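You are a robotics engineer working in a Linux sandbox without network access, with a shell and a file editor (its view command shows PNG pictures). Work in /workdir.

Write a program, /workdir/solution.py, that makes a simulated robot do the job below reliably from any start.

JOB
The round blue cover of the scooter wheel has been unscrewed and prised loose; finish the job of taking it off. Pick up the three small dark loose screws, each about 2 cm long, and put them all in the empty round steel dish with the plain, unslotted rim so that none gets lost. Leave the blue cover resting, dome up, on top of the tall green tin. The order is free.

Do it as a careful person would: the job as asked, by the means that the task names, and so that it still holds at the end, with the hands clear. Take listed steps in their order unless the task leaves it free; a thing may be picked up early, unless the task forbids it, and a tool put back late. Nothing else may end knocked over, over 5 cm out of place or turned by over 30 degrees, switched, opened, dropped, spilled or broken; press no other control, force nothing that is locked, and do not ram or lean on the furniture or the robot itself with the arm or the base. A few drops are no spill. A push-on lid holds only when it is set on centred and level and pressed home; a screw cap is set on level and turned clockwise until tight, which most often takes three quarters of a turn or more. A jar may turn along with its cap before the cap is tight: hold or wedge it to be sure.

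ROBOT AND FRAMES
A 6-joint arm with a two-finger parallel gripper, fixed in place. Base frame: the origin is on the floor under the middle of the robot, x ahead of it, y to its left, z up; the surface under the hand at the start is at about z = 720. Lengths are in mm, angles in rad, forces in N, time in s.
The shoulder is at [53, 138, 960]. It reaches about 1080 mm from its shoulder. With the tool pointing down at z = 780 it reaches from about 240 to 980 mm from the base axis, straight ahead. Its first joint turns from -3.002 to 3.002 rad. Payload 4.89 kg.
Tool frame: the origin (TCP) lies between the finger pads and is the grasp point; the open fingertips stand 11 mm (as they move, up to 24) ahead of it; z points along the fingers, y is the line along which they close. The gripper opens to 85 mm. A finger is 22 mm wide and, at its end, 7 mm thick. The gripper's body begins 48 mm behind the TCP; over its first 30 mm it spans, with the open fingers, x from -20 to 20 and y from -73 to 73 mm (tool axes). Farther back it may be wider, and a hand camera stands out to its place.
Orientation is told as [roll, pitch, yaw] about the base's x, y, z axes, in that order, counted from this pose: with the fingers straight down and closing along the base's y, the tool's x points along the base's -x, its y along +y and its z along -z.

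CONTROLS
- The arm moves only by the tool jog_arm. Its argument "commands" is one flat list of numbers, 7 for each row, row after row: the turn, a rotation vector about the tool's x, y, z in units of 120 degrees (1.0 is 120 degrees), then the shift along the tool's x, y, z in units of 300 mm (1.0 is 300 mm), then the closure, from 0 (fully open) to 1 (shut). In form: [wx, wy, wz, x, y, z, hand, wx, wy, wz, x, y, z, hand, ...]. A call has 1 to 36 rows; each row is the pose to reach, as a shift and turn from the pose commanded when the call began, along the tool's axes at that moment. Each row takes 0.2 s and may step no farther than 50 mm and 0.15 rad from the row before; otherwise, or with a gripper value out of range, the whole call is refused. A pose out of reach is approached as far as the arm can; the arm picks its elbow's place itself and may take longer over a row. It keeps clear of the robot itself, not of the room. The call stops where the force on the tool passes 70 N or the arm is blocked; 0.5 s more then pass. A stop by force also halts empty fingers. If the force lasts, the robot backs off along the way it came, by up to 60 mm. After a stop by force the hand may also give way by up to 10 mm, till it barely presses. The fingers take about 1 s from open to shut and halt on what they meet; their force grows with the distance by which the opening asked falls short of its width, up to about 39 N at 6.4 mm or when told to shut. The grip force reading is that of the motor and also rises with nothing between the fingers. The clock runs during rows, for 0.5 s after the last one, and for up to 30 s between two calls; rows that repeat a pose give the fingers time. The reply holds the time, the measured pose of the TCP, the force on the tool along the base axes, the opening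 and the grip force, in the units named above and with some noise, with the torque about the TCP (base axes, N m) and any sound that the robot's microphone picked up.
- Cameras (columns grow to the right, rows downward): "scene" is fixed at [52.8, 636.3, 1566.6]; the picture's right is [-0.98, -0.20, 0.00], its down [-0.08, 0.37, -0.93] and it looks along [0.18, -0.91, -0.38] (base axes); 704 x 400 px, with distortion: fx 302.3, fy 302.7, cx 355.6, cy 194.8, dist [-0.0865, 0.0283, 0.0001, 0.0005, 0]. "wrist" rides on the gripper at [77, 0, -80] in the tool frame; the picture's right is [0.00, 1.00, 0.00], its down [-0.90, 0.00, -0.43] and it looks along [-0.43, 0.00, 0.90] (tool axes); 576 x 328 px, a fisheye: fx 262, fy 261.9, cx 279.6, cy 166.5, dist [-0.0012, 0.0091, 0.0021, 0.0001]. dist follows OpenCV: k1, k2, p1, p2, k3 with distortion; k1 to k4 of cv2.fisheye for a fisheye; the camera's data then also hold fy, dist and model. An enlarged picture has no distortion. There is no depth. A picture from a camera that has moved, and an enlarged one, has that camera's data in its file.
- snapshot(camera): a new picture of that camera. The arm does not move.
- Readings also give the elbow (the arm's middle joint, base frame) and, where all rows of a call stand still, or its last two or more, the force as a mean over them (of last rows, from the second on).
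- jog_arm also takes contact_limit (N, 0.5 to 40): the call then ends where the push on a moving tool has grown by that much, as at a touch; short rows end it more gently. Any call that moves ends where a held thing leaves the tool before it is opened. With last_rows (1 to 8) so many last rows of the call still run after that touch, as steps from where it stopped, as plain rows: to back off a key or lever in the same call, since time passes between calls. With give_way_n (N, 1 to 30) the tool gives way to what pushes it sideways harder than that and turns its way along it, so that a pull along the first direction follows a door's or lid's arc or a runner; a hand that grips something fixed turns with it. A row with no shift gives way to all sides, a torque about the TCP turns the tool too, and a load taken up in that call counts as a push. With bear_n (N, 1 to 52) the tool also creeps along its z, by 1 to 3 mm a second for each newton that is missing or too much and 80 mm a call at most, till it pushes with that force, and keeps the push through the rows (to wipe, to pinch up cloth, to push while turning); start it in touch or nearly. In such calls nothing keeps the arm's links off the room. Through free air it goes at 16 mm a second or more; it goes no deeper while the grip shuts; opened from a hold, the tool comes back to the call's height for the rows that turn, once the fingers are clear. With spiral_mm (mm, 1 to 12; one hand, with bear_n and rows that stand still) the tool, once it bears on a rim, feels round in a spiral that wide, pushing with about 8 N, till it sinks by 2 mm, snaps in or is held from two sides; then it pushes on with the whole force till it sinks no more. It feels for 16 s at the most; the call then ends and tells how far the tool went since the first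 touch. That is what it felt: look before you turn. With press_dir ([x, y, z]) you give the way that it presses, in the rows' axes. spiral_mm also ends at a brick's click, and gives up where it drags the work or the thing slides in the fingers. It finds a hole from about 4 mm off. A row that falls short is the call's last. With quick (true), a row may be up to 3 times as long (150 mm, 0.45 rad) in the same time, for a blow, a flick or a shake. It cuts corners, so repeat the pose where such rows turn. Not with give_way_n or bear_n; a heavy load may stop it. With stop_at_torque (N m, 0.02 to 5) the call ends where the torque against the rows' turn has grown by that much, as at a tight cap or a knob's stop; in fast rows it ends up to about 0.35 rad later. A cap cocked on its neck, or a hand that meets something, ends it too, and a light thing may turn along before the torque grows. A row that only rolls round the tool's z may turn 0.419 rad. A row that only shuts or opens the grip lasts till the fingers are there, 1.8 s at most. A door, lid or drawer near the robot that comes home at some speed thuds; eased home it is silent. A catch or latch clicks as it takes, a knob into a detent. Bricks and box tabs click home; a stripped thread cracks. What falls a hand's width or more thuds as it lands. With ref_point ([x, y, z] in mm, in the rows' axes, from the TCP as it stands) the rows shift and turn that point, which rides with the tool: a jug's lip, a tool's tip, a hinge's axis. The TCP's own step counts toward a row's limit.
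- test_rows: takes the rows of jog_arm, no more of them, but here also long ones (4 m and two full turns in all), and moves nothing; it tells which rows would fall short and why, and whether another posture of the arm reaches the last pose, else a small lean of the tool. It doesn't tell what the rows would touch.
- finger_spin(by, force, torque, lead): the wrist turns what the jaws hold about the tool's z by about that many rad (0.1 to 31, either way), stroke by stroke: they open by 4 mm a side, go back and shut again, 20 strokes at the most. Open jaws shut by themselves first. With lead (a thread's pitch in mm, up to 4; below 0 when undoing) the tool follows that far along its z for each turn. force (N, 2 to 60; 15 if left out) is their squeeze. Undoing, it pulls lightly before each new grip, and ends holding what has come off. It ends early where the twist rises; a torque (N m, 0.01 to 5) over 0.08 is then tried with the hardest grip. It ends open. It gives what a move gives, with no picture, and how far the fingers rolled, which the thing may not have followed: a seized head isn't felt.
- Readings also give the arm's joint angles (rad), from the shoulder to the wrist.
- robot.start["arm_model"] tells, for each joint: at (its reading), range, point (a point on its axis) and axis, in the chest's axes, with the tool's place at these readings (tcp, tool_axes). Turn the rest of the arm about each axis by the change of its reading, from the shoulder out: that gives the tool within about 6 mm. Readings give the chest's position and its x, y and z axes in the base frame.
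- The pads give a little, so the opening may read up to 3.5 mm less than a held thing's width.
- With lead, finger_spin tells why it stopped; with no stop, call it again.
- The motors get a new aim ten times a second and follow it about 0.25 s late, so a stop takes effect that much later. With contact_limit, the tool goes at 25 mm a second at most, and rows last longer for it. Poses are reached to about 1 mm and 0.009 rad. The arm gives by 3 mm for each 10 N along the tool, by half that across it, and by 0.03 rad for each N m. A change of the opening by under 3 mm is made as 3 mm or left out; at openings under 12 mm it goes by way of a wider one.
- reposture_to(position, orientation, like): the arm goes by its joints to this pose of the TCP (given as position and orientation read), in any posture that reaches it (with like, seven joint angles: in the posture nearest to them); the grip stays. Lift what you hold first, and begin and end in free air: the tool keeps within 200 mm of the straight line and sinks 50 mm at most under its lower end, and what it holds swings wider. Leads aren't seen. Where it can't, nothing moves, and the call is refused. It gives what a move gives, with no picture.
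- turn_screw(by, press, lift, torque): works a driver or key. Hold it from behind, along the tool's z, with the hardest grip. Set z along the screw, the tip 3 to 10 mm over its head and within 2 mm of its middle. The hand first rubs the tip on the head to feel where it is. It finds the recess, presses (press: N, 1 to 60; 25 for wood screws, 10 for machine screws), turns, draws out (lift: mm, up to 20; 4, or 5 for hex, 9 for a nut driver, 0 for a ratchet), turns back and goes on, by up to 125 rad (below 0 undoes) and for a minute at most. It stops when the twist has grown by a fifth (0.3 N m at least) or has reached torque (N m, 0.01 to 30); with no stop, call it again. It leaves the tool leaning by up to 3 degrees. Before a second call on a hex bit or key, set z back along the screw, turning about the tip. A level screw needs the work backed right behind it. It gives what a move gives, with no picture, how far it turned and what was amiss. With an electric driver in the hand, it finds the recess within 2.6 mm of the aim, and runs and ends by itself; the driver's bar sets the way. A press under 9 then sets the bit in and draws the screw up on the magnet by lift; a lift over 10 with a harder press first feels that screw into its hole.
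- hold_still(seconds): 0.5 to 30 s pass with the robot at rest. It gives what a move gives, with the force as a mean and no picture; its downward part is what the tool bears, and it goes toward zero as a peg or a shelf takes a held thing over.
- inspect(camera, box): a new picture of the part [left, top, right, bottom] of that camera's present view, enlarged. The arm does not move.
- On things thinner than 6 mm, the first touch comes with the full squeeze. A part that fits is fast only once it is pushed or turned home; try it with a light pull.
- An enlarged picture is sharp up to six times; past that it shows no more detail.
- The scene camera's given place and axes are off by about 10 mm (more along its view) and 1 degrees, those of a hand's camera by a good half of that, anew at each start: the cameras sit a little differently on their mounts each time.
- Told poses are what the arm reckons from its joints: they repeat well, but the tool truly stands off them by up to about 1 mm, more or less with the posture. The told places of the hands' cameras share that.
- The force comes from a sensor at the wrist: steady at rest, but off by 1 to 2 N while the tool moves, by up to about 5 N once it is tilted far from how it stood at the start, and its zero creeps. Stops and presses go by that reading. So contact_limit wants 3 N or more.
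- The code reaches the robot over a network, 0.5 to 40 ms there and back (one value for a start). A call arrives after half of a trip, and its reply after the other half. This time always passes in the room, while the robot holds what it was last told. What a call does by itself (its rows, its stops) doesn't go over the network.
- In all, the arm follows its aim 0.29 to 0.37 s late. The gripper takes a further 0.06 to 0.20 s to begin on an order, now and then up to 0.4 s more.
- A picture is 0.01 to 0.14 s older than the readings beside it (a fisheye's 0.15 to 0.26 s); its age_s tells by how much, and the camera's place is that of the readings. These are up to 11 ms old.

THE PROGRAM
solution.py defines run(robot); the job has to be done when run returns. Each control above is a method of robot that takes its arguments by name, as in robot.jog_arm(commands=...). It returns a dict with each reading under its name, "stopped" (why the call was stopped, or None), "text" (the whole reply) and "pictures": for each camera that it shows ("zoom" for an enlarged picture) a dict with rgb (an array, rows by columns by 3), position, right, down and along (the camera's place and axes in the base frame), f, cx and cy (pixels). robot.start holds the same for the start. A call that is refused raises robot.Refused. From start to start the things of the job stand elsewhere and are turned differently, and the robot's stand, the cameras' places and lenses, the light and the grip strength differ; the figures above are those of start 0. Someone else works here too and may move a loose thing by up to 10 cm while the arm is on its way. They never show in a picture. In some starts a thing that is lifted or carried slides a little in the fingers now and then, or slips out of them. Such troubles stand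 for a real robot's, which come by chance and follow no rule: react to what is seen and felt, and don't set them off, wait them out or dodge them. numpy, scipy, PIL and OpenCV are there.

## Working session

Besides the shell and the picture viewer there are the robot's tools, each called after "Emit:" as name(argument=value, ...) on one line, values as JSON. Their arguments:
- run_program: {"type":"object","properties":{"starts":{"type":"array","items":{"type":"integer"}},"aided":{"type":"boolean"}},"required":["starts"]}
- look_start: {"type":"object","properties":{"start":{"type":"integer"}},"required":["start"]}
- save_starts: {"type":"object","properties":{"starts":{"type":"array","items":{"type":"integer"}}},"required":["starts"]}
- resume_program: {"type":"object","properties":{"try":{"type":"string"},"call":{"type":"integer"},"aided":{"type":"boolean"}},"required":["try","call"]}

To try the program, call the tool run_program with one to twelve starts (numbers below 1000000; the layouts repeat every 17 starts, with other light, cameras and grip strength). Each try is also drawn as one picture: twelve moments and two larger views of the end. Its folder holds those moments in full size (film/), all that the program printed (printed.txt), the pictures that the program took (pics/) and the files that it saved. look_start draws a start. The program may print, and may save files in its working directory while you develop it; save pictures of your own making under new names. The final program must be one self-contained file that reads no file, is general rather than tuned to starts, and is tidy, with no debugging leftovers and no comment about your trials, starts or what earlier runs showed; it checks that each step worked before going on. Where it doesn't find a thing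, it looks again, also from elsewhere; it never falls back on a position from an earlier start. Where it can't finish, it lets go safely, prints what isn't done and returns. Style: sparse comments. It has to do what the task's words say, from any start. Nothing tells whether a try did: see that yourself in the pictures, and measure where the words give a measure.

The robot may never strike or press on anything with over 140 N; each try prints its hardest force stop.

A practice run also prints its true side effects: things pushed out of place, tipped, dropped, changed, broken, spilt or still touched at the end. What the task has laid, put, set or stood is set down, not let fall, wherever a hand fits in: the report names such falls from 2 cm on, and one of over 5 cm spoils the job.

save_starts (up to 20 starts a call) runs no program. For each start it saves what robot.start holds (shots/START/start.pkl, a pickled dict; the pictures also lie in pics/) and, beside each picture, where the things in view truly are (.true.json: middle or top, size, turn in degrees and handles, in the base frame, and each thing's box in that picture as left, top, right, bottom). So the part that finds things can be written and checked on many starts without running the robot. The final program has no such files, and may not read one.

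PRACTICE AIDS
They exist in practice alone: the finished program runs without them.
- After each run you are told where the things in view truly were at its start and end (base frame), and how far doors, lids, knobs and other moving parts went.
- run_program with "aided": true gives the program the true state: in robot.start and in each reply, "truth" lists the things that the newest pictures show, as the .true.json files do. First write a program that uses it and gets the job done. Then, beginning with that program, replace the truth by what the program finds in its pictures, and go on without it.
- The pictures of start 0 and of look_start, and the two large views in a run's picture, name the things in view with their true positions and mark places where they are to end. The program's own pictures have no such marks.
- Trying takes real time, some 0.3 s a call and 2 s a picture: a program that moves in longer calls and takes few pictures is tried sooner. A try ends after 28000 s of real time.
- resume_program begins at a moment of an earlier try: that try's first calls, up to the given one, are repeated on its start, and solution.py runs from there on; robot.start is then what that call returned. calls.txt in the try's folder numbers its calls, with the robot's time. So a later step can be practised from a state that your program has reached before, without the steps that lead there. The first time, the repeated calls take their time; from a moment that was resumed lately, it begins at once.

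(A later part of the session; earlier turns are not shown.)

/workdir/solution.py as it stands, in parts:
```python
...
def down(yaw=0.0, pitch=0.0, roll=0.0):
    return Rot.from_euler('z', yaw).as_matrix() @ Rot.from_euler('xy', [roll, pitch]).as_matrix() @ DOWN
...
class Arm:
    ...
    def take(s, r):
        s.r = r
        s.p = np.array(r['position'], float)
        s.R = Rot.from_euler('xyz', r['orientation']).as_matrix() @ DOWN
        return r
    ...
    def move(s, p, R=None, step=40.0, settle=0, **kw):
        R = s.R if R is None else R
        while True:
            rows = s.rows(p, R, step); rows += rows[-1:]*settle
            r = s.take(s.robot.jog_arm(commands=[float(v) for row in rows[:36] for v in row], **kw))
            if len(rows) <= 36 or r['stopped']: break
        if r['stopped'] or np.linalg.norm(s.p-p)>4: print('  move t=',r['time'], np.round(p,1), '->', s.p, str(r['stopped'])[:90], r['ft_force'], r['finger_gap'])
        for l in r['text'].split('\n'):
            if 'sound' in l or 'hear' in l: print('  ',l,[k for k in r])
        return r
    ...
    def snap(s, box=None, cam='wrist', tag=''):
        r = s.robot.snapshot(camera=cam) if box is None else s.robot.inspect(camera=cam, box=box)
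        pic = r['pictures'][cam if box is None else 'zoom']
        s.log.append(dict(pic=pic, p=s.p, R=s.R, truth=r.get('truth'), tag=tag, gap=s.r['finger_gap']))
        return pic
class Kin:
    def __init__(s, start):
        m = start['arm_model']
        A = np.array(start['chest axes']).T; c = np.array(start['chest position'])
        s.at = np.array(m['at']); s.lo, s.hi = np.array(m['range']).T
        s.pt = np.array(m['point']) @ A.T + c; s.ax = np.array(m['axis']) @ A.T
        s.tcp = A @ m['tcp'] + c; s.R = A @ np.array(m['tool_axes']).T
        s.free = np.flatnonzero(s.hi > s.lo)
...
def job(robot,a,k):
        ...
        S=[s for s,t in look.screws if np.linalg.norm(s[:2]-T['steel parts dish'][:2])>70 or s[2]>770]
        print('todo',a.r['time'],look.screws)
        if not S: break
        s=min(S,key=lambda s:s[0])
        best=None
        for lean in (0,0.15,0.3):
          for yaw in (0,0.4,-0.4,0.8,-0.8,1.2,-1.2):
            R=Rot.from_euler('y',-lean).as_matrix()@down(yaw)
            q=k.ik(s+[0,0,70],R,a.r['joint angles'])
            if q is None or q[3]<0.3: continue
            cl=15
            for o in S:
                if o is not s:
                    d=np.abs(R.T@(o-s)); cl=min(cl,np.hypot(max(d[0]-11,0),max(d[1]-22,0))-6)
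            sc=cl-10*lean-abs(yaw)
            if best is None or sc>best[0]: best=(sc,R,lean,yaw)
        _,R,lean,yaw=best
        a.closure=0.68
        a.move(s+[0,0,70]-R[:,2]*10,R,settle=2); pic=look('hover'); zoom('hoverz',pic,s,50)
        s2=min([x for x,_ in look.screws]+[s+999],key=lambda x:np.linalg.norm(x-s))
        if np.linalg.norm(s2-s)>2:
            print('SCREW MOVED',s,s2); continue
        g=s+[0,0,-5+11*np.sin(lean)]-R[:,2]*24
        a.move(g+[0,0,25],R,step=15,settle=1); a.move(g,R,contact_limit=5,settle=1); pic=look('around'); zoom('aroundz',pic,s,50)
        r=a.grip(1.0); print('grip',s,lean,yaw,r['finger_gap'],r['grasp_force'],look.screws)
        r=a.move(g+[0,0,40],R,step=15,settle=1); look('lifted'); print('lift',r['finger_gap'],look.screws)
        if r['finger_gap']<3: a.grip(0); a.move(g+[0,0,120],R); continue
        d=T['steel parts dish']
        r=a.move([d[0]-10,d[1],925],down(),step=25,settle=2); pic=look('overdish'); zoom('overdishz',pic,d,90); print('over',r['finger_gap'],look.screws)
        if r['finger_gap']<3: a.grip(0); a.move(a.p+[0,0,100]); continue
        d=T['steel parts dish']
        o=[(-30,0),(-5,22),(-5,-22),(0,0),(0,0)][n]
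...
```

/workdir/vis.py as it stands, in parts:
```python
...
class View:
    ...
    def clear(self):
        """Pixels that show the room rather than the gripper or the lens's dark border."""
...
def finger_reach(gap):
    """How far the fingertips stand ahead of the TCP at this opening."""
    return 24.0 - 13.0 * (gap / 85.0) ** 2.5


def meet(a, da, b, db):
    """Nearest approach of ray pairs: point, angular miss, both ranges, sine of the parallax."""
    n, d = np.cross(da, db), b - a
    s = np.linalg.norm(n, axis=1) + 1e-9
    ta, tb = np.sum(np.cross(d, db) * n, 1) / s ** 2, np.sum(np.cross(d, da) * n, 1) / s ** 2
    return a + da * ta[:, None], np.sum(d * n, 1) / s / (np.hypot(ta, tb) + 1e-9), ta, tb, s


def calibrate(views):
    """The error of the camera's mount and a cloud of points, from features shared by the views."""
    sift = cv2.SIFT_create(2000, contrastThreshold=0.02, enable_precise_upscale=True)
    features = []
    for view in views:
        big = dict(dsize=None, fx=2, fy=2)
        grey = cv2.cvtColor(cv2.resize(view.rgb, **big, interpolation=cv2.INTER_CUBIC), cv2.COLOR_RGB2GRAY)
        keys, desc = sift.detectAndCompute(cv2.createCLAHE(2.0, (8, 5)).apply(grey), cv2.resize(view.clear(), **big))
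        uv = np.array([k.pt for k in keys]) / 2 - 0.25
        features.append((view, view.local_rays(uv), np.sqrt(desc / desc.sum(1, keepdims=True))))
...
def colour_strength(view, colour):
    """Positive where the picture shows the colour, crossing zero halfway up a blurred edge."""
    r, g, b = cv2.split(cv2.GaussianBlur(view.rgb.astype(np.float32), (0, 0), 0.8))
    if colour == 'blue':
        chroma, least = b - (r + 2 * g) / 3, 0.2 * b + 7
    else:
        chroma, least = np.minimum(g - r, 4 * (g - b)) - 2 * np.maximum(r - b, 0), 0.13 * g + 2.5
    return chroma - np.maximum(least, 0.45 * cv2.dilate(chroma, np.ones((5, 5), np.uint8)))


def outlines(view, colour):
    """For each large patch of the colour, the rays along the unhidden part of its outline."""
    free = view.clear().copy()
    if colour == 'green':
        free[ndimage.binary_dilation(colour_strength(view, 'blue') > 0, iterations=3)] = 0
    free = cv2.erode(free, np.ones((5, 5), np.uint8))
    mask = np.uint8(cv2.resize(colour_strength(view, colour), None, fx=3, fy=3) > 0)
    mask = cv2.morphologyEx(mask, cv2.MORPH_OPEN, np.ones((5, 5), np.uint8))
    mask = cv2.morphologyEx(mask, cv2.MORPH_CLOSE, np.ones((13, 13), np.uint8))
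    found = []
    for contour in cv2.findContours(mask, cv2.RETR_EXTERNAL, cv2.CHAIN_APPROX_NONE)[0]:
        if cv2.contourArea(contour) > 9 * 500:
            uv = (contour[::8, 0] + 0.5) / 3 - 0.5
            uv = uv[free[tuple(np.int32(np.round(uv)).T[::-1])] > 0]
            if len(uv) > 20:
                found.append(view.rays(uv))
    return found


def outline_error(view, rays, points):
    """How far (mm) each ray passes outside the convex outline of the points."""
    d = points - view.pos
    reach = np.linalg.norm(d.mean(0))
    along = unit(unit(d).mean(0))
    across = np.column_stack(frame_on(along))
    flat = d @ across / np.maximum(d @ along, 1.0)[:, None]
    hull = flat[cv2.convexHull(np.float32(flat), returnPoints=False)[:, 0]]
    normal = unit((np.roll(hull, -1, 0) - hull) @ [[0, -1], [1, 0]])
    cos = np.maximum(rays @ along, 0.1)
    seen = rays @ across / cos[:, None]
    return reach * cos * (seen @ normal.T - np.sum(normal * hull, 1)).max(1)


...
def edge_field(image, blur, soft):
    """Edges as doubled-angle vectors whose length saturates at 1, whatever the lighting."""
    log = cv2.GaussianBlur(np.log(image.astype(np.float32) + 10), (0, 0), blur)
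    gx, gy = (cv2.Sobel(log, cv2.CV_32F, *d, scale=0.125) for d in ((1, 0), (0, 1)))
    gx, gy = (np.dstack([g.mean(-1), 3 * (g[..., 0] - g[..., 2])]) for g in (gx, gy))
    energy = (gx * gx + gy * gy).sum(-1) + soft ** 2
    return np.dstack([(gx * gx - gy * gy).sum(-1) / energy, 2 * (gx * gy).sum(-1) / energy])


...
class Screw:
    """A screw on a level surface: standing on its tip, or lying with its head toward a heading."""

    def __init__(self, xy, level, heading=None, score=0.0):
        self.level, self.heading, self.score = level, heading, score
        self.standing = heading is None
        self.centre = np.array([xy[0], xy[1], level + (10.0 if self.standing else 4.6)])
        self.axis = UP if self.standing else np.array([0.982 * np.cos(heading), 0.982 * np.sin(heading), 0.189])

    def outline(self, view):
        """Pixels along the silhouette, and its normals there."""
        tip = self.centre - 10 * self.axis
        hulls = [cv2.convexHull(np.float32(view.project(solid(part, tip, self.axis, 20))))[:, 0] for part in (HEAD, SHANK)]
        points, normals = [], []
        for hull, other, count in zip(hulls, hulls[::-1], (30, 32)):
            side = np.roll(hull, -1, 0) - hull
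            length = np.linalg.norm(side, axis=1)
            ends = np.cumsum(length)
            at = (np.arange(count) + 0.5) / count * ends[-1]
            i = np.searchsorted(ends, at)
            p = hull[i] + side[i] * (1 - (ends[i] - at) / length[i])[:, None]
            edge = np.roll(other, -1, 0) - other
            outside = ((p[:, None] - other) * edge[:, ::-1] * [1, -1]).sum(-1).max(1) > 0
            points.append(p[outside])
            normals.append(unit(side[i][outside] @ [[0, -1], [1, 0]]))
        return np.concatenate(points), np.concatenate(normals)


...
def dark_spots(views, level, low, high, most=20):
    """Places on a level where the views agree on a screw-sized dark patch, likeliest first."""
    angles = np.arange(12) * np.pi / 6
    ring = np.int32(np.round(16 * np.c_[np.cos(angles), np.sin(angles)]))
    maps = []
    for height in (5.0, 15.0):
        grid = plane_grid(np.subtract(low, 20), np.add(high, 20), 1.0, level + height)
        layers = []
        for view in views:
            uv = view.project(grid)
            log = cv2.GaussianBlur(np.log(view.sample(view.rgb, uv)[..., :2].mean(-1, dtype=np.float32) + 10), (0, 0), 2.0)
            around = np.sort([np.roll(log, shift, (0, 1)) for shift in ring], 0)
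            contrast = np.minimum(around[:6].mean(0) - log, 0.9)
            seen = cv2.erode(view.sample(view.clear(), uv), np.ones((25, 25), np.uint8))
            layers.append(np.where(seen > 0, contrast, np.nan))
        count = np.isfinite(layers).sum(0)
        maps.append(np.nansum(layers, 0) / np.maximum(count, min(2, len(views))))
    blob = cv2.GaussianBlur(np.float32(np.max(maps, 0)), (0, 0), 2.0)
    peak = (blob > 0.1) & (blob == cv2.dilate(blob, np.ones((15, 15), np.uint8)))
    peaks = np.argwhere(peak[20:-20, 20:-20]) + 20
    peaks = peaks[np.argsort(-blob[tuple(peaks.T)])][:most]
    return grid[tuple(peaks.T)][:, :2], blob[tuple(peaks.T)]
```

View /workdir/v/a.png

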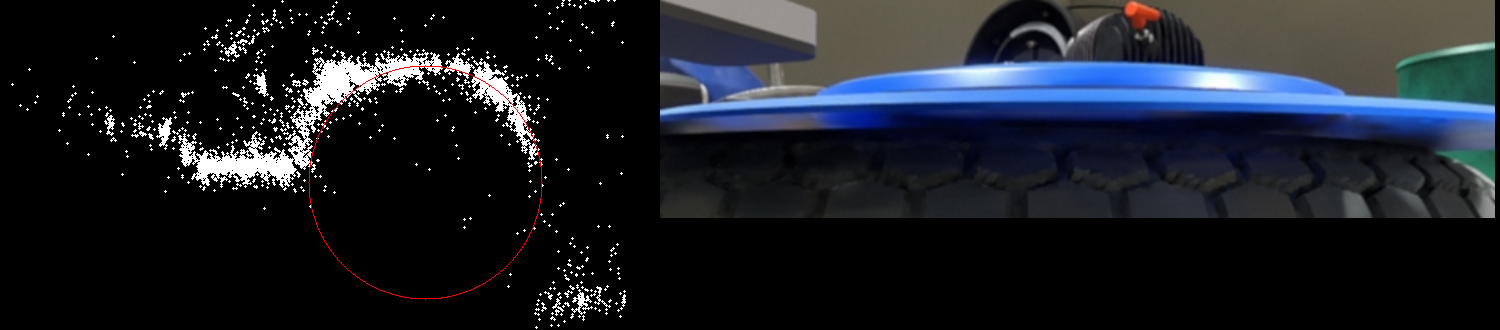

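```bash
cd /workdir; cat > core.py <<'EOF'
"""Put the three cover screws into the steel dish and rest the wheel cover on the green tin."""
import itertools

import cv2
import numpy as np
from scipy import ndimage, optimize
from scipy.spatial import cKDTree
from scipy.spatial.transform import Rotation as Rot

UP = np.array([0.0, 0.0, 1.0])
DOWN = np.diag([-1.0, 1.0, -1.0])
FULL_GAP = 85.0
BENCH_HEIGHT = 720.0
SCREW_COUNT = 3

# Round things as (radius, height) profiles, in mm.
DISH = ((75.0, 42.0), (63.5, 14.0))
COVER = ((134.5, 0.0), (133.5, 2.0), (64.0, 17.3), (40.0, 20.0), (5.0, 21.5))
TIN = ((74.7, 0.0), (74.7, 178.0))
HEAD = ((5.9, 15.8), (6.0, 17.4), (5.2, 18.8), (3.0, 19.9))
SHANK = ((2.6, 0.0), (2.9, 0.7), (2.9, 15.8))
TYRE_RING, TYRE_TUBE = 170.0, 47.0

# The cover is pinched at this radius and height, with the fingers sloped like its flange.
PINCH_RADIUS, PINCH_HEIGHT, FLANGE_SLOPE = 123.0, 3.0, 0.07
SEAT_DEPTH = 7.0

# Viewpoints over the bench: TCP, then yaw, pitch and roll of the hand.
SURVEY = (
    ((620, 0, 1100), (1.1, 0.0, 0.0)),
    ((620, 0, 1100), (0.0, 0.3, 0.0)),
    ((620, 0, 1100), (-1.1, 0.0, 0.0)),
    ((600, -250, 1100), (-0.3, 0.1, -0.4)),
    ((520, -560, 1110), (-0.5, 0.0, 0.0)),
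    ((560, -280, 1110), (0.0, 0.0, 0.0)),
    ((720, -120, 1080), (0.0, -0.2, 0.35)),
    ((740, 130, 1100), (0.0, -0.2, -0.3)),
    ((780, 30, 1060), (0.0, -0.25, 0.0)),
)
WORK_LOW, WORK_HIGH = (380.0, -950.0), (1130.0, 450.0)
SIDE_POSTURE = (-0.4, 0.4, 0.0, 2.3, 1.2, -2.0, 1.5)


class Trouble(Exception):
    """A step did not work."""


# ---------------------------------------------------------------- geometry

def unit(v):
    return v / np.linalg.norm(v, axis=-1, keepdims=True)


def turn(rotvec):
    return Rot.from_rotvec(rotvec).as_matrix()


def toward(heading):
    return np.array([np.cos(heading), np.sin(heading), 0.0])


def outward(point):
    return toward(np.arctan2(point[1], point[0]))


def apart(a, b):
    return float(np.hypot(a[0] - b[0], a[1] - b[1]))


def hand_down(yaw=0.0, lean=0.0, way=UP):
    """Fingers down, turned by yaw, their tips then leaned toward a level direction."""
    return turn(lean * np.cross(way, UP)) @ turn(yaw * UP) @ DOWN


def hand_level(heading, normal=UP):
    """Fingers toward the heading, sloped to pinch the flange of a cover with this normal."""
    inward = unit(np.cross(toward(heading - np.pi / 2), -normal))
    z = inward * np.cos(FLANGE_SLOPE) + normal * np.sin(FLANGE_SLOPE)
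    x = unit(np.cross(z, normal))
    return np.column_stack([x, np.cross(z, x), z])


def frame_on(axis):
    a = unit(np.cross(axis, np.eye(3)[np.argmin(abs(axis))]))
    return a, np.cross(axis, a)


def solid(profile, base, axis=UP, n=48):
    """Points on a body of revolution."""
    a, b = frame_on(axis)
    t = np.arange(n) * 2 * np.pi / n
    ring = np.cos(t)[:, None] * a + np.sin(t)[:, None] * b
    return np.concatenate([base + r * ring + h * axis for r, h in profile])


def plane_grid(low, high, step, z=0.0):
    x, y = np.meshgrid(np.arange(low[0], high[0], step), np.arange(low[1], high[1], step), indexing='ij')
    return np.stack([x, y, np.full_like(x, z)], -1)


def finger_reach(gap):
    """How far the fingertips stand ahead of the TCP at this opening."""
    return 24.0 - 13.0 * (max(gap, 0.0) / FULL_GAP) ** 2.5


def fingertips(gap):
    """Corners of the fingertips in the tool frame."""
    return np.array(list(itertools.product((-11, 11), (-gap / 2 - 7, gap / 2 + 7), [finger_reach(gap)])))


def hand_spheres(gap):
    """The gripper, camera and wrist as rows of (x, y, z, radius) in the tool frame."""
    half, tip = gap / 2, finger_reach(gap)
    finger = [(x, half + 3.5 + (z > 20) * 2, tip - z, 4 + (z > 20) * 2) for x in (-7.5, 0, 7.5) for z in (4, 12, 22, 32)]
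    finger += [(0, half + 12, tip - 47, 14), (0, half + 18, tip - 66, 18), (0, half / 2 + 28, -68, 22)]
    body = [(0, 0, z, 43) for z in range(-95, -300, -35)] + [(77, 0, -86, 26), (50, 0, -105, 25)]
    return np.array(finger + [(x, -y, z, r) for x, y, z, r in finger] + body, float)


def between(start, end, n):
    """n poses on the straight way from one pose to another, the first left out."""
    (p, R), (q, S) = start, end
    w = Rot.from_matrix(R.T @ S).as_rotvec()
    return [(p + (q - p) * t, R @ turn(w * t)) for t in np.arange(1, n + 1) / n]


# ---------------------------------------------------------------- pictures

class View:
    """A picture of the hand camera with its projection, corrected for the mount's error."""

    def __init__(self, pic, tcp, tool, gap, mount):
        self.pic, self.tcp, self.tool, self.gap = pic, tcp, tool, gap
        self.rgb = np.ascontiguousarray(pic['rgb'])
        self.h, self.w = self.rgb.shape[:2]
        self.f = np.array([pic['f'], pic.get('fy', pic['f'])], float)
        self.c = np.array([pic['cx'], pic['cy']], float) - 0.5
        self.fisheye = pic.get('model') == 'fisheye'
        self.k = np.array(pic.get('dist', np.zeros(4)), float)
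        self.set_mount(mount)
        self.clear = self._clear_pixels()

    def set_mount(self, mount):
        told = np.column_stack([self.pic['right'], self.pic['down'], self.pic['along']])
        self.axes = turn(self.tool @ mount[3:]) @ told
        self.pos = self.pic['position'] + self.tool @ mount[:3]

    def _clear_pixels(self):
        """Mask of what is neither gripper nor the lens's dark border."""
        mask = np.ones((self.h, self.w), np.uint8)
        half, tip = self.gap / 2, finger_reach(self.gap)
        boxes = (((-13, 13), (half - 1.5, half + 10), (tip - 42, tip + 2)),
                 ((-14, 14), (half - 1.5, half + 17), (tip - 50, tip - 22)),
                 ((-20, 20), (half - 6, half + 31), (tip - 70, tip - 46)),
                 ((-20, 20), (0, 70), (-75, -50)))
        for side, box in itertools.product((-1, 1), boxes):
            grid = np.array(list(itertools.product(*[np.linspace(*span, 4) for span in box])))
            uv = self.project(self.tcp + grid * [1, side, 1] @ self.tool.T)
            cv2.fillConvexPoly(mask, cv2.convexHull(np.int32(np.clip(uv, -2e4, 2e4))), 0)
        if self.fisheye:
            v, u = np.mgrid[:self.h, :self.w]
            mask[np.hypot(u - self.c[0], v - self.c[1]) > 0.485 * self.w] = 0
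        mask[[0, -1]] = mask[:, [0, -1]] = 0
        return mask

    def _radius(self, t):
        k, t2 = self.k, t * t
        return t * (1 + t2 * (k[0] + t2 * (k[1] + t2 * (k[2] + t2 * k[3]))))

    def project(self, points):
        d = (points - self.pos) @ self.axes
        if self.fisheye:
            r = np.hypot(d[..., 0], d[..., 1]) + 1e-9
            scale = self._radius(np.minimum(np.arctan2(r, d[..., 2]), 1.7)) / r
        else:
            scale = 1 / np.maximum(d[..., 2], 1e-3)
        return d[..., :2] * scale[..., None] * self.f + self.c

    def local_rays(self, uv):
        m = (uv - self.c) / self.f
        if not self.fisheye:
            return unit(np.concatenate([m, np.ones_like(m[..., :1])], -1))
        r = np.linalg.norm(m, axis=-1, keepdims=True) + 1e-9
        t = r.copy()
        for _ in range(5):
            t += r - self._radius(t)
        return np.concatenate([m / r * np.sin(t), np.cos(t)], -1)

    def shows(self, point):
        return bool(sample(self.clear, self.project(point)[None, None])[0, 0])


def sample(image, uv):
    uv = np.float32(uv)
    return cv2.remap(image, uv[..., 0], uv[..., 1], cv2.INTER_LINEAR)


def smooth(image, sigma):
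    return cv2.GaussianBlur(np.float32(image), (0, 0), sigma)


def square(n):
    return np.ones((n, n), np.uint8)


def edge_field(image, blur, soft):
    """Edges as doubled-angle vectors whose length saturates at 1, whatever the lighting."""
    log = smooth(np.log(image + 10.0), blur)
    gx, gy = (cv2.Sobel(log, cv2.CV_32F, *d, scale=0.125) for d in ((1, 0), (0, 1)))
    gx, gy = (np.dstack([g.mean(-1), 3 * (g[..., 0] - g[..., 2])]) for g in (gx, gy))
    energy = (gx * gx + gy * gy).sum(-1) + soft ** 2
    return np.dstack([(gx * gx - gy * gy).sum(-1) / energy, 2 * (gx * gy).sum(-1) / energy])


# ---------------------------------------------------------------- the room

def meet(a, da, b, db):
    """Nearest approach of ray pairs: point, angular miss, both ranges, sine of the parallax."""
    n, d = np.cross(da, db), b - a
    s = np.linalg.norm(n, axis=1) + 1e-9
    ta, tb = np.sum(np.cross(d, db) * n, 1) / s ** 2, np.sum(np.cross(d, da) * n, 1) / s ** 2
    return a + da * ta[:, None], np.sum(d * n, 1) / s / (np.hypot(ta, tb) + 1e-9), ta, tb, s


def calibrate(views):
    """The error of the camera's mount and a cloud of points, from features shared by the views."""
    sift = cv2.SIFT_create(2000, contrastThreshold=0.02, enable_precise_upscale=True)
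    features = []
    for view in views:
        big = cv2.resize(view.rgb, None, fx=2, fy=2, interpolation=cv2.INTER_CUBIC)
        grey = cv2.createCLAHE(2.0, (8, 5)).apply(cv2.cvtColor(big, cv2.COLOR_RGB2GRAY))
        keys, desc = sift.detectAndCompute(grey, cv2.resize(view.clear, None, fx=2, fy=2))
        if len(keys) > 20:
            uv = np.array([k.pt for k in keys]) / 2 - 0.25
            features.append((view, view.local_rays(uv), np.sqrt(desc / desc.sum(1, keepdims=True))))
    pairs = []
    for (a, ra, da), (b, rb, db) in itertools.combinations(features, 2):
        likeness = da @ db.T
        second, first = (1 - np.partition(likeness, -2, axis=1)[:, -2:]).T
        unique = first < 0.64 * second
        ra, rb = ra[unique], rb[likeness.argmax(1)[unique]]
        _, miss, ta, tb, s = meet(a.pos, ra @ a.axes.T, b.pos, rb @ b.axes.T)
        ok = (abs(miss) < 0.06) & (np.minimum(ta, tb) > 150) & (np.maximum(ta, tb) < 800) & (s > 0.1)
        pairs.append((a, ra[ok], b, rb[ok]))
    if sum(len(pair[1]) for pair in pairs) < 200:
        raise Trouble('the pictures share too few features')
    scale = np.array([1, 1, 1, 0.002, 0.002, 0.002])

    def triangulate(x):
        for view in views:
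            view.set_mount(x * scale)
        met = [meet(a.pos, ra @ a.axes.T, b.pos, rb @ b.axes.T) for a, ra, b, rb in pairs]
        return np.concatenate([m[0] for m in met]), 1000 * np.concatenate([m[1] for m in met])

    x = np.zeros(6)
    for spread in (12, 4, 1.5):
        x = optimize.least_squares(lambda x: triangulate(x)[1], x, loss='cauchy', f_scale=spread).x
    points, miss = triangulate(x)
    points = points[abs(miss) < 3]
    return x * scale, points[cKDTree(points).query(points, 4)[0][:, -1] < 22]


def surface_points(views, table):
    """Points on top of things, where the views look alike at one height."""
    grid = plane_grid(WORK_LOW, WORK_HIGH, 4.5)
    images = [np.dstack([smooth(np.log(view.rgb + 12.0), 1.0), np.float32(view.clear)]) for view in views]
    heights = table + np.arange(0, 290, 6.5)
    likeness = []
    for z in heights:
        grid[..., 2] = z
        total = squares = weight = weights = 0.0
        for view, image in zip(views, images):
            flat = sample(image, view.project(grid))
            w = (flat[..., 3] > 0.99) * np.float32(np.clip(unit(view.pos - grid)[..., 2] - 0.35, 0, 1))
            detail = flat[..., :3] - smooth(flat[..., :3], 2.3)
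            detail *= (w / np.sqrt(smooth((detail ** 2).sum(-1), 1.4) + 2e-4))[..., None]
            total, squares = total + detail, squares + (detail ** 2).sum(-1)
            weight, weights = weight + w, weights + w * w
        likeness.append(smooth(((total ** 2).sum(-1) - squares) / (weight ** 2 - weights + 0.3), 1.8))
    grid[..., 2] = heights[np.argmax(likeness, 0)]
    return grid[np.max(likeness, 0) > 0.3]


def commonest_level(z):
    counts, edges = np.histogram(z, np.arange(z.min() - 5, z.max() + 6))
    level = edges[ndimage.gaussian_filter1d(counts * 1.0, 1.5).argmax()]
    for _ in range(6):
        level = np.median(z[abs(z - level) < 6])
    return float(level)


def find_wheel(cloud, table):
    """Middle of the tyre that lies on the bench."""
    high = cloud[abs(cloud[:, 2] - table - 1.7 * TYRE_TUBE) < 0.45 * TYRE_TUBE]

    def off_tyre(xy):
        ring = np.hypot(*(high[:, :2] - xy).T) - TYRE_RING
        return np.hypot(ring, high[:, 2] - table - TYRE_TUBE) - TYRE_TUBE

    spots = plane_grid(WORK_LOW, WORK_HIGH, 12.0)[..., :2].reshape(-1, 2)
    xy = max(spots, key=lambda xy: np.sum(abs(off_tyre(xy)) < 6))
    return np.r_[optimize.least_squares(off_tyre, xy, loss='cauchy', f_scale=2).x, table]


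class Room:
    """The bench's level, the raised board's level and the fixed things that stand in the way."""

    def __init__(self, views, cloud):
        low = abs(cloud[:, 2] - BENCH_HEIGHT) < 40
        if low.sum() < 30:
            raise Trouble('the bench is not in sight')
        self.table = commonest_level(cloud[low, 2])
        self.front = np.percentile(cloud[abs(cloud[:, 2] - self.table) < 4, 0], 0.5) - 10
        self.wheel = find_wheel(cloud, self.table)
        self.cloud = cloud
        dense = surface_points(views, self.table)
        points = np.vstack([cloud, dense[cKDTree(cloud).query(dense)[0] < 35]])
        points = points[(points[:, 2] > self.table + 15) & (points[:, 0] > self.front)]
        points = points[np.hypot(*(points - self.wheel)[:, :2].T) > TYRE_RING + TYRE_TUBE + 25]
        raised = cloud[(cloud[:, 2] > self.table + 60) & (np.hypot(*(cloud - self.wheel)[:, :2].T) > 240), 2]
        self.levels = ([commonest_level(raised)] if len(raised) > 30 else []) + [self.table]
        tube = [(TYRE_RING + TYRE_TUBE * np.cos(t), TYRE_TUBE * (1 + np.sin(t))) for t in np.linspace(-0.9, 2.6, 36)]
        hub = [(r, 1.8 * TYRE_TUBE) for r in np.arange(5, 130, 12)]
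        self.points = np.vstack([points, solid(tube + hub, self.wheel, n=240)])

    def forget(self, centre, radius):
        """Drop the points of a loose thing, which is tracked by its own model."""
        loose = np.hypot(*(self.points - centre)[:, :2].T) < radius
        tyre = np.hypot(*(self.points - self.wheel)[:, :2].T) < TYRE_RING + TYRE_TUBE + 1
        self.points = self.points[tyre | ~loose]


class Obstacles:
    def __init__(self, *clouds):
        self.tree = cKDTree(np.vstack(clouds))

    def clearance(self, poses, gap):
        spheres = hand_spheres(gap)
        centres = np.array([p + spheres[:, :3] @ R.T for p, R in poses])
        return float((self.tree.query(centres, distance_upper_bound=120)[0] - spheres[:, 3]).min())


# ---------------------------------------------------------------- the dish, the cover and the tin

def find_dish(views, table, low, high):
    """The foot of the round dish with a plain rim and a blank floor, or None."""
    step, pad = 2.0, 90
    v, u = np.mgrid[-42:43, -42:43] * step
    rho, phi = np.hypot(u, v), np.arctan2(v, u)
    total = weight = 0.0
    for view, (radius, height) in itertools.product(views, DISH):
        grid = plane_grid(np.subtract(low, pad), np.add(high, pad), step, table + height)
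        uv = view.project(grid)
        flat = sample(smooth(view.rgb, max(0.5, 0.4 * step * view.f[0] / (view.pos[2] - table))), uv)
        steep = np.float32(np.clip(3 * unit(view.pos - grid)[..., 2] - 2, 0, 1))
        seen = cv2.erode(sample(view.clear, uv), square(5)) * steep
        edges = edge_field(flat, 0.7, 0.03) * seen[..., None]
        ring = np.exp(-0.5 * ((rho - radius) / 1.6) ** 2)
        kernel = ring = ring / ring.sum()
        if (radius, height) == DISH[1]:
            inside = (rho > 15) & (rho < radius - 9)
            kernel = ring - inside / inside.sum()
        for i, wave in enumerate((np.cos, np.sin)):
            total = total + cv2.filter2D(edges[..., i], -1, kernel * wave(2 * phi))
        weight = weight + cv2.filter2D(seen, -1, ring)
    score = total / np.maximum(weight, min(0.3 * weight.max() + 0.7, 2.5))
    best = np.unravel_index(score.argmax(), score.shape)
    note('dish', grid[best][:2], score[best])
    return np.r_[grid[best][:2], table] if score[best] > 0.52 else None


def colour_strength(view, colour):
    """Positive where the picture shows the colour, crossing zero halfway up a blurred edge."""
    r, g, b = cv2.split(smooth(view.rgb, 0.8))
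    if colour == 'blue':
        chroma, least = b - (r + 2 * g) / 3, 0.2 * b + 7
    else:
        chroma, least = np.minimum(g - r, 4 * (g - b)) - 2 * np.maximum(r - b, 0), 0.13 * g + 2.5
    return chroma - np.maximum(least, 0.45 * cv2.dilate(chroma, square(5)))


def outlines(view, colour):
    """For each large patch of the colour, the rays along the unhidden part of its outline."""
    free = view.clear.copy()
    if colour == 'green':
        free[ndimage.binary_dilation(colour_strength(view, 'blue') > 0, iterations=3)] = 0
    free = cv2.erode(free, square(5))
    mask = np.uint8(cv2.resize(colour_strength(view, colour), None, fx=3, fy=3) > 0)
    mask = cv2.morphologyEx(cv2.morphologyEx(mask, cv2.MORPH_OPEN, square(5)), cv2.MORPH_CLOSE, square(13))
    found = []
    for contour in cv2.findContours(mask, cv2.RETR_EXTERNAL, cv2.CHAIN_APPROX_NONE)[0]:
        if cv2.contourArea(contour) > 9 * 500:
            uv = (contour[::8, 0] + 0.5) / 3 - 0.5
            uv = uv[free[tuple(np.int32(np.round(uv)).T[::-1])] > 0]
            if len(uv) > 30:
                found.append((view, view.local_rays(uv) @ view.axes.T))
    return found


def outline_error(view, rays, points):
    """How far (mm) each ray passes outside the convex outline of the points."""
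    d = points - view.pos
    along = unit(unit(d).mean(0))
    across = np.column_stack(frame_on(along))
    flat = d @ across / np.maximum(d @ along, 1.0)[:, None]
    hull = flat[cv2.convexHull(np.float32(flat), returnPoints=False)[:, 0]]
    normal = unit((np.roll(hull, -1, 0) - hull) @ [[0, -1], [1, 0]])
    cos = np.maximum(rays @ along, 0.1)
    beyond = (rays @ across / cos[:, None]) @ normal.T - np.sum(normal * hull, 1)
    return np.linalg.norm(d.mean(0)) * cos * beyond.max(1)


def fit_outlines(patches, model, x, spreads=(20, 5, 1.2), prior=0.01):
    """Parameters that lay the model's silhouette on the patches, starting from x."""
    first = np.array(x, float)

    def errors(step):
        points = model(first + step)
        return np.concatenate([outline_error(*patch, points) for patch in patches] + [step * prior])

    step = np.zeros(len(first))
    for spread in spreads:
        step = optimize.least_squares(errors, step, loss='cauchy', f_scale=spread, max_nfev=25).x
    return first + step


def find_by_outline(views, colour, model, guess):
    """The model's parameters that most of the coloured outlines agree on, or None."""
    patches = [patch for view in views for patch in outlines(view, colour)]

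    def agreeing(x, tolerance):
        points = model(x)
        return [p for p in patches if np.median(abs(outline_error(*p, points))) < tolerance]

    def support(x):
        return sum(np.sum(abs(outline_error(*p, model(x))) < 2.5) for p in agreeing(x, 3.5))

    fits = []
    for view, rays in sorted(patches, key=lambda p: -len(p[1]))[:6]:
        if any(np.median(abs(outline_error(view, rays, model(x)))) < 3.5 for x in fits):
            continue
        ray = unit(rays.mean(0))
        if ray[2] < -0.12:
            x = fit_outlines([(view, rays)], model, guess(view.pos, ray), (20, 5), 0.1)
            for tolerance in (40, 6):
                x = fit_outlines(agreeing(x, tolerance) or [(view, rays)], model, x)
            fits.append(x)
    best = max(fits, key=support, default=None)
    note(colour, best, None if best is None else (support(best), len(agreeing(best, 3.5)), len(views)))
    if best is None or support(best) < 70 or len(agreeing(best, 3.5)) < min(2, len(views)):
        return None
    return best


class Cover:
    """The cover by the middle of its rim and its normal."""

    def __init__(self, x):
        self.centre = np.array(x[:3], float)
        self.normal = unit(np.array([x[3] / 100, x[4] / 100, 1.0]))
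        self.tilt = float(np.arccos(self.normal[2]))

    @staticmethod
    def silhouette(x):
        cover = Cover(x)
        return solid(COVER, cover.centre, cover.normal)

    def points(self):
        radii, heights = np.array(COVER[::-1]).T
        return solid([(r, np.interp(r, radii, heights)) for r in np.arange(4, 135, 10)], self.centre, self.normal, 90)

    def pinch(self, heading):
        """The hand's pose that pinches the rim, pointing toward the heading."""
        R = hand_level(heading, self.normal)
        return self.centre - PINCH_RADIUS * np.cross(self.normal, R[:, 0]) + PINCH_HEIGHT * self.normal, R


def find_cover(views, height):
    x = find_by_outline(views, 'blue', Cover.silhouette, lambda eye, ray: np.r_[eye + ray * (height - eye[2]) / ray[2], 0, 0])
    return None if x is None else Cover(x)


def find_tin(views, table):
    """The foot of the upright green tin, or None."""
    middle = table + TIN[1][1] / 2
    xy = find_by_outline(views, 'green', lambda xy: solid(TIN, np.r_[xy, table]),
                         lambda eye, ray: (eye + ray * (middle - eye[2]) / ray[2])[:2])
    return None if xy is None else np.r_[xy, table]


# ---------------------------------------------------------------- the screws

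class Screw:
    """A screw on a level surface: standing on its tip, or lying with its head toward a heading."""

    def __init__(self, xy, level, heading=None, score=0.0):
        self.level, self.heading, self.score = level, heading, score
        self.standing = heading is None
        self.centre = np.array([xy[0], xy[1], level + (10.0 if self.standing else 4.6)])
        self.axis = UP if self.standing else unit(toward(heading) + 0.192 * UP)

    def points(self, part=HEAD + SHANK, n=8):
        return solid(part, self.centre - 10 * self.axis, self.axis, n)

    def outline(self, view):
        """Pixels along the silhouette, and its normals there."""
        hulls = [cv2.convexHull(np.float32(view.project(self.points(part, 20))))[:, 0] for part in (HEAD, SHANK)]
        points, normals = [], []
        for hull, other, count in zip(hulls, hulls[::-1], (30, 32)):
            side = np.roll(hull, -1, 0) - hull
            length = np.linalg.norm(side, axis=1)
            ends = np.cumsum(length)
            at = (np.arange(count) + 0.5) / count * ends[-1]
            i = np.searchsorted(ends, at)
            p = hull[i] + side[i] * (1 - (ends[i] - at) / length[i])[:, None]
            edge = np.roll(other, -1, 0) - other
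            outside = ((p[:, None] - other) * edge[:, ::-1] * [1, -1]).sum(-1).max(1) > 0
            points.append(p[outside])
            normals.append(unit(side[i][outside] @ [[0, -1], [1, 0]]))
        return np.concatenate(points), np.concatenate(normals)


def fit_screw(views, xy, level, reach=6.0):
    """The screw within reach of xy whose silhouette lies best on the edges in the views."""
    spot, half = np.array([xy[0], xy[1], level + 8.0]), 96
    v, u = np.mgrid[-half:half, -half:half]
    patches = []
    for view in views:
        if view.shows(spot) and np.linalg.norm(spot - view.pos) < 560:
            uv = view.project(spot)
            zoom = 3 / np.linalg.norm(view.project(spot + view.axes[:, 0]) - uv)
            where = np.dstack([u, v]) / zoom + uv
            patch = sample(smooth(view.rgb, max(0.3, 0.4 / zoom)), where)
            log, seen = np.log(patch.mean(-1) + 10), sample(view.clear, where)[..., None]
            fields = [np.dstack([edge_field(patch, s, 0.05 / s), smooth(log, s)]) * seen for s in (2.2, 1.0)]
            patches.append((view, uv, zoom, fields))

    def best_near(xy, heading, reach, step, fine):
        screw = Screw(xy, level, heading)
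        shifts = plane_grid((-reach, -reach), (reach + step / 2,) * 2, step).reshape(-1, 3)
        scores = np.zeros(len(shifts))
        for view, uv, zoom, fields in patches:
            points, normals = screw.outline(view)
            moved = view.project(screw.centre + shifts) - view.project(screw.centre)
            at = (points - uv + moved[:, None]) * zoom + half
            edge, outer, inner = (sample(fields[fine], at + d * normals) for d in (0, 4, -4))
            nx, ny = normals.T
            aligned = edge[..., 0] * (nx * nx - ny * ny) + edge[..., 1] * 2 * nx * ny
            scores += np.mean(0.7 * aligned + 0.3 * np.tanh(4 * (outer - inner)[..., 2]), 1) / len(patches)
        return Screw(screw.centre + shifts[scores.argmax()], level, heading, float(scores.max()))

    def best(screws):
        return max(screws, key=lambda screw: screw.score)

    standing = best_near(xy, None, reach, 0.75, 0)
    lying = best(best_near(xy, heading, reach, 0.75, 0) for heading in np.arange(24) * np.pi / 12)
    return best([best_near(standing.centre, None, 1.0, 0.2, 1)]
                + [best_near(lying.centre, lying.heading + d, 1.0, 0.2, 1) for d in np.linspace(-0.15, 0.15, 5)])


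def dark_spots(views, level, low, high):
    """Places on a level where the views agree on a screw-sized dark patch, likeliest first."""
    ring = np.int32(np.round([16 * toward(a)[:2] for a in np.arange(12) * np.pi / 6]))
    maps = []
    for height in (5.0, 15.0):
        grid = plane_grid(np.subtract(low, 20), np.add(high, 20), 1.0, level + height)
        total = count = 0.0
        for view in views:
            uv = view.project(grid)
            log = smooth(np.log(sample(view.rgb, uv)[..., :2].mean(-1) + 10), 2.0)
            around = np.sort([np.roll(log, shift, (0, 1)) for shift in ring], 0)
            seen = cv2.erode(sample(view.clear, uv), square(15)) * (np.linalg.norm(grid - view.pos, axis=-1) < 560)
            total, count = total + seen * np.minimum(around[:6].mean(0) - log, 0.9), count + seen
        maps.append(total / np.maximum(count, min(2, len(views))))
    blob = smooth(np.max(maps, 0), 2.0)
    peaks = np.argwhere(((blob > 0.1) & (blob == cv2.dilate(blob, square(13))))[20:-20, 20:-20]) + 20
    return grid[tuple(peaks[np.argsort(-blob[tuple(peaks.T)])].T)][:, :2]


def find_screws(views, level, low, high, wanted, least, reach=6.0):
    """Screws on a level that score at least so much, at places that wanted() accepts, best first."""
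    spots = [xy for xy in dark_spots(views, level, low, high) if wanted(xy)][:24]
    screws = []
    for screw in sorted((fit_screw(views, xy, level, reach) for xy in spots), key=lambda s: -s.score):
        if screw.score > least and all(apart(screw.centre, other.centre) > 13 for other in screws):
            screws.append(screw)
    note('screws', level, [(s.centre[:2], s.score) for s in screws])
    return screws


# ---------------------------------------------------------------- the arm

class Arm:
    def __init__(self, robot):
        self.robot = robot
        self.mount = np.zeros(6)
        self.asked_gap = FULL_GAP
        self._read(robot.start)
        model = robot.start['arm_model']
        chest, axes = np.array(robot.start['chest position']), np.array(robot.start['chest axes'])
        self.zero = np.array(model['at'])
        self.lowest, self.highest = np.array(model['range']).T
        self.joints = np.flatnonzero(self.highest > self.lowest)
        self.pivots, self.axes = np.array(model['point']) @ axes + chest, np.array(model['axis']) @ axes
        self.tip = np.array(model['tcp']) @ axes + chest, (np.array(model['tool_axes']) @ axes).T

    def _read(self, reply):
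        self.p = np.array(reply['position'], float)
        self.R = Rot.from_euler('xyz', reply['orientation']).as_matrix() @ DOWN
        self.q = np.array(reply['joint angles'], float)
        self.gap = reply['finger_gap']
        self.stopped = reply['stopped']

    @property
    def pose(self):
        return self.p, self.R

    def solve(self, p, R, seed=None, margin=0.08):
        """Joint angles for a pose, near the seed and that far from the joints' ends, or None."""
        q = np.array(self.q if seed is None else seed, float)
        low, high = self.lowest + margin, self.highest - margin
        low[3] = max(low[3], 0.3)
        for _ in range(40):
            turned, shift, pivots, axes = np.eye(3), np.zeros(3), [], []
            steps = turn(self.axes * (q - self.zero)[:, None])
            for i in self.joints:
                pivots.append(turned @ self.pivots[i] + shift)
                axes.append(turned @ self.axes[i])
                turned = turned @ steps[i]
                shift = pivots[-1] - turned @ self.pivots[i]
            tcp = turned @ self.tip[0] + shift
            error = np.r_[p - tcp, 300 * Rot.from_matrix(R @ (turned @ self.tip[1]).T).as_rotvec()]
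            if np.linalg.norm(error) < 0.5:
                return q
            J = np.vstack([np.cross(axes, tcp - np.array(pivots)).T, 300 * np.array(axes).T])
            step = np.linalg.solve(J.T @ J + 50 * np.eye(len(self.joints)), J.T @ error)
            q[self.joints] = np.clip((q[self.joints] + step * min(1, 0.4 / abs(step).max())), low[self.joints], high[self.joints])
        return None

    def _rows(self, poses):
        closure = 1 - self.asked_gap / FULL_GAP
        return [float(v) for p, R in poses for v in
                (*Rot.from_matrix(self.R.T @ R).as_rotvec() / np.radians(120), *self.R.T @ (p - self.p) / 300, closure)]

    def _way(self, p, R, step):
        angle = Rot.from_matrix(self.R.T @ R).magnitude()
        return between(self.pose, (p, R), int(max(np.linalg.norm(p - self.p) / step, angle / (0.003 * max(step, 15)))) + 1)

    def move(self, p, R=None, step=40.0, touch=None):
        """Go straight to a pose and settle, or stop at a touch of so many N. True if the pose was reached."""
        p, R = np.array(p, float), self.R if R is None else R
        way = self._way(p, R, step) + [(p, R)] * 2
        extra = {} if touch is None else {'contact_limit': touch}
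        for first in range(0, len(way), 36):
            part = way[first:first + 36]
            self._read(self.robot.jog_arm(commands=self._rows(part), **extra))
            if self.stopped or np.linalg.norm(self.p - part[-1][0]) > 8:
                note('short', p, self.p, self.stopped)
                return False
        return True

    def can_pass(self, *poses):
        """Whether the arm can go through these poses without meeting itself or a joint's end."""
        way = [pose for a, b in zip((self.pose,) + poses, poses) for pose in between(a, b, 8)]
        try:
            return 'short' not in self.robot.test_rows(commands=self._rows(way))['text']
        except self.robot.Refused:
            return False

    def reposture(self, p, R, q):
        angles = Rot.from_matrix(R @ DOWN).as_euler('xyz')
        try:
            self._read(self.robot.reposture_to(position=p.tolist(), orientation=angles.tolist(), like=q.tolist()))
        except self.robot.Refused as refusal:
            note('refused', refusal)
            return False
        return np.linalg.norm(self.p - p) < 8

    def grip(self, gap):
        self.asked_gap = gap
        for _ in range(2):
            self._read(self.robot.jog_arm(commands=self._rows([self.pose])))
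            if gap == 0 or abs(self.gap - gap) < 4:
                break

    def look(self):
        picture = self.robot.snapshot(camera='wrist')['pictures']['wrist']
        return View(picture, self.p, self.R, self.gap, self.mount)

    def zoom(self, point, radius):
        """An enlarged view of a ball round the point."""
        view = View(self.robot.start['pictures']['wrist'], *self.start_pose, FULL_GAP, self.mount)
        local = view.tcp + view.tool @ self.R.T @ (point - self.p)
        half = int(np.clip(view.f[0] * radius / np.linalg.norm(local - view.pos), 30, view.h // 2 - 1))
        u, v = np.int32(np.clip(view.project(local), half, np.array([view.w, view.h]) - half)).tolist()
        picture = self.robot.inspect(camera='wrist', box=[u - half, v - half, u + half, v + half])['pictures']['zoom']
        return View(picture, self.p, self.R, self.gap, self.mount)
EOF
python3 - <<'EOF'
s=open('/workdir/core.py').read()
s=s.replace("""        self._read(robot.start)
        model""","""        self._read(robot.start)
        self.view = View(robot.start['pictures']['wrist'], self.p, self.R, self.gap, self.mount)
        model""")
s=s.replace("""        return View(picture, self.p, self.R, self.gap, self.mount)

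    def zoom""","""        self.view = View(picture, self.p, self.R, self.gap, self.mount)
        return self.view

    def zoom""")
s=s.replace("""        view = View(self.robot.start['pictures']['wrist'], *self.start_pose, FULL_GAP, self.mount)
""","""        view = self.view
""")
open('/workdir/core.py','w').write(s)
EOF
cat > job.py <<'EOF'


# ---------------------------------------------------------------- the job

class Job:
    SCREW_GAP, RELEASE_GAP, COVER_GAP = 28.0, 24.0, 32.0

    def __init__(self, robot):
        self.arm = Arm(robot)
        self.room = self.dish = self.cover = self.tin = None
        self.loose, self.in_dish, self.decoys = [], [], []
        self.stored = 0
        self.cover_placed = False

    def survey(self):
        arm = self.arm
        arm.move([arm.p[0], arm.p[1], max(arm.p[2], 1100)], DOWN)
        views = []
        for tcp, (yaw, pitch, roll) in SURVEY:
            arm.move(tcp, turn(yaw * UP) @ Rot.from_euler('xy', [roll, pitch]).as_matrix() @ DOWN)
            views.append(arm.look())
        arm.mount, cloud = calibrate(views)
        room = self.room = Room(views, cloud)
        note('room', arm.mount, room.levels, room.wheel, room.front, len(cloud))
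        self.dish = find_dish(views, room.table, WORK_LOW, WORK_HIGH)
        self.cover = find_cover(views, room.table + 2 * TYRE_TUBE)
        self.tin = find_tin(views, room.table)
        for centre, radius in ((self.dish, 90), (self.tin, 100), (self.cover and self.cover.centre, 150)):
            if centre is not None:
                room.forget(centre, radius)
        self.loose = self.screws_in(views, room.levels[0], WORK_LOW, WORK_HIGH)

    def obstacles(self, *more, cover=True):
        clouds = [self.room.points, *more]
        if self.dish is not None:
            clouds.append(solid([(r, h) for r, h in np.linspace(DISH[0], DISH[1], 6)], self.dish, n=120))
        if self.tin is not None:
            radius, height = TIN[1]
            wall = [(radius, h) for h in np.arange(0, height, 10)]
            clouds.append(solid(wall + [(r, height) for r in np.arange(radius, 0, -10)], self.tin))
        if cover and self.cover is not None:
            clouds.append(self.cover.points())
        return Obstacles(*clouds)

    def within_reach(self, p, R):
        """The point, drawn toward the robot as far as the arm needs."""
        for pull in range(0, 300, 20):
            if self.arm.solve(p - pull * outward(p), R) is not None:
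                return p - pull * outward(p)
        return p

    def travel(self, p, R, step=40.0):
        """Go to a pose in free air, rising over what stands in between."""
        arm, obstacles = self.arm, self.obstacles(*[screw.points() for screw in self.loose])
        gap = max(arm.gap, arm.asked_gap)
        needed = min(22.0, obstacles.clearance([arm.pose, (p, R)], gap) - 1)
        routes = []
        for rise in (None, 0, 40, 80, 130, 180):
            route = [(p, R)]
            if rise is not None:
                z = max(arm.p[2], p[2]) + rise
                route = [(self.within_reach(np.r_[q[:2], z], S), S) for q, S in (arm.pose, (p, R))] + route
            way = [pose for a, b in zip([arm.pose] + route, route) for pose in between(a, b, 25)]
            routes.append((min(obstacles.clearance(way, gap), needed), route))
            if routes[-1][0] >= needed:
                break
        clearance, route = max(routes, key=lambda entry: entry[0])
        if len(route) > 1:
            note('route', clearance, needed, [q for q, _ in route])
        for q, S in route:
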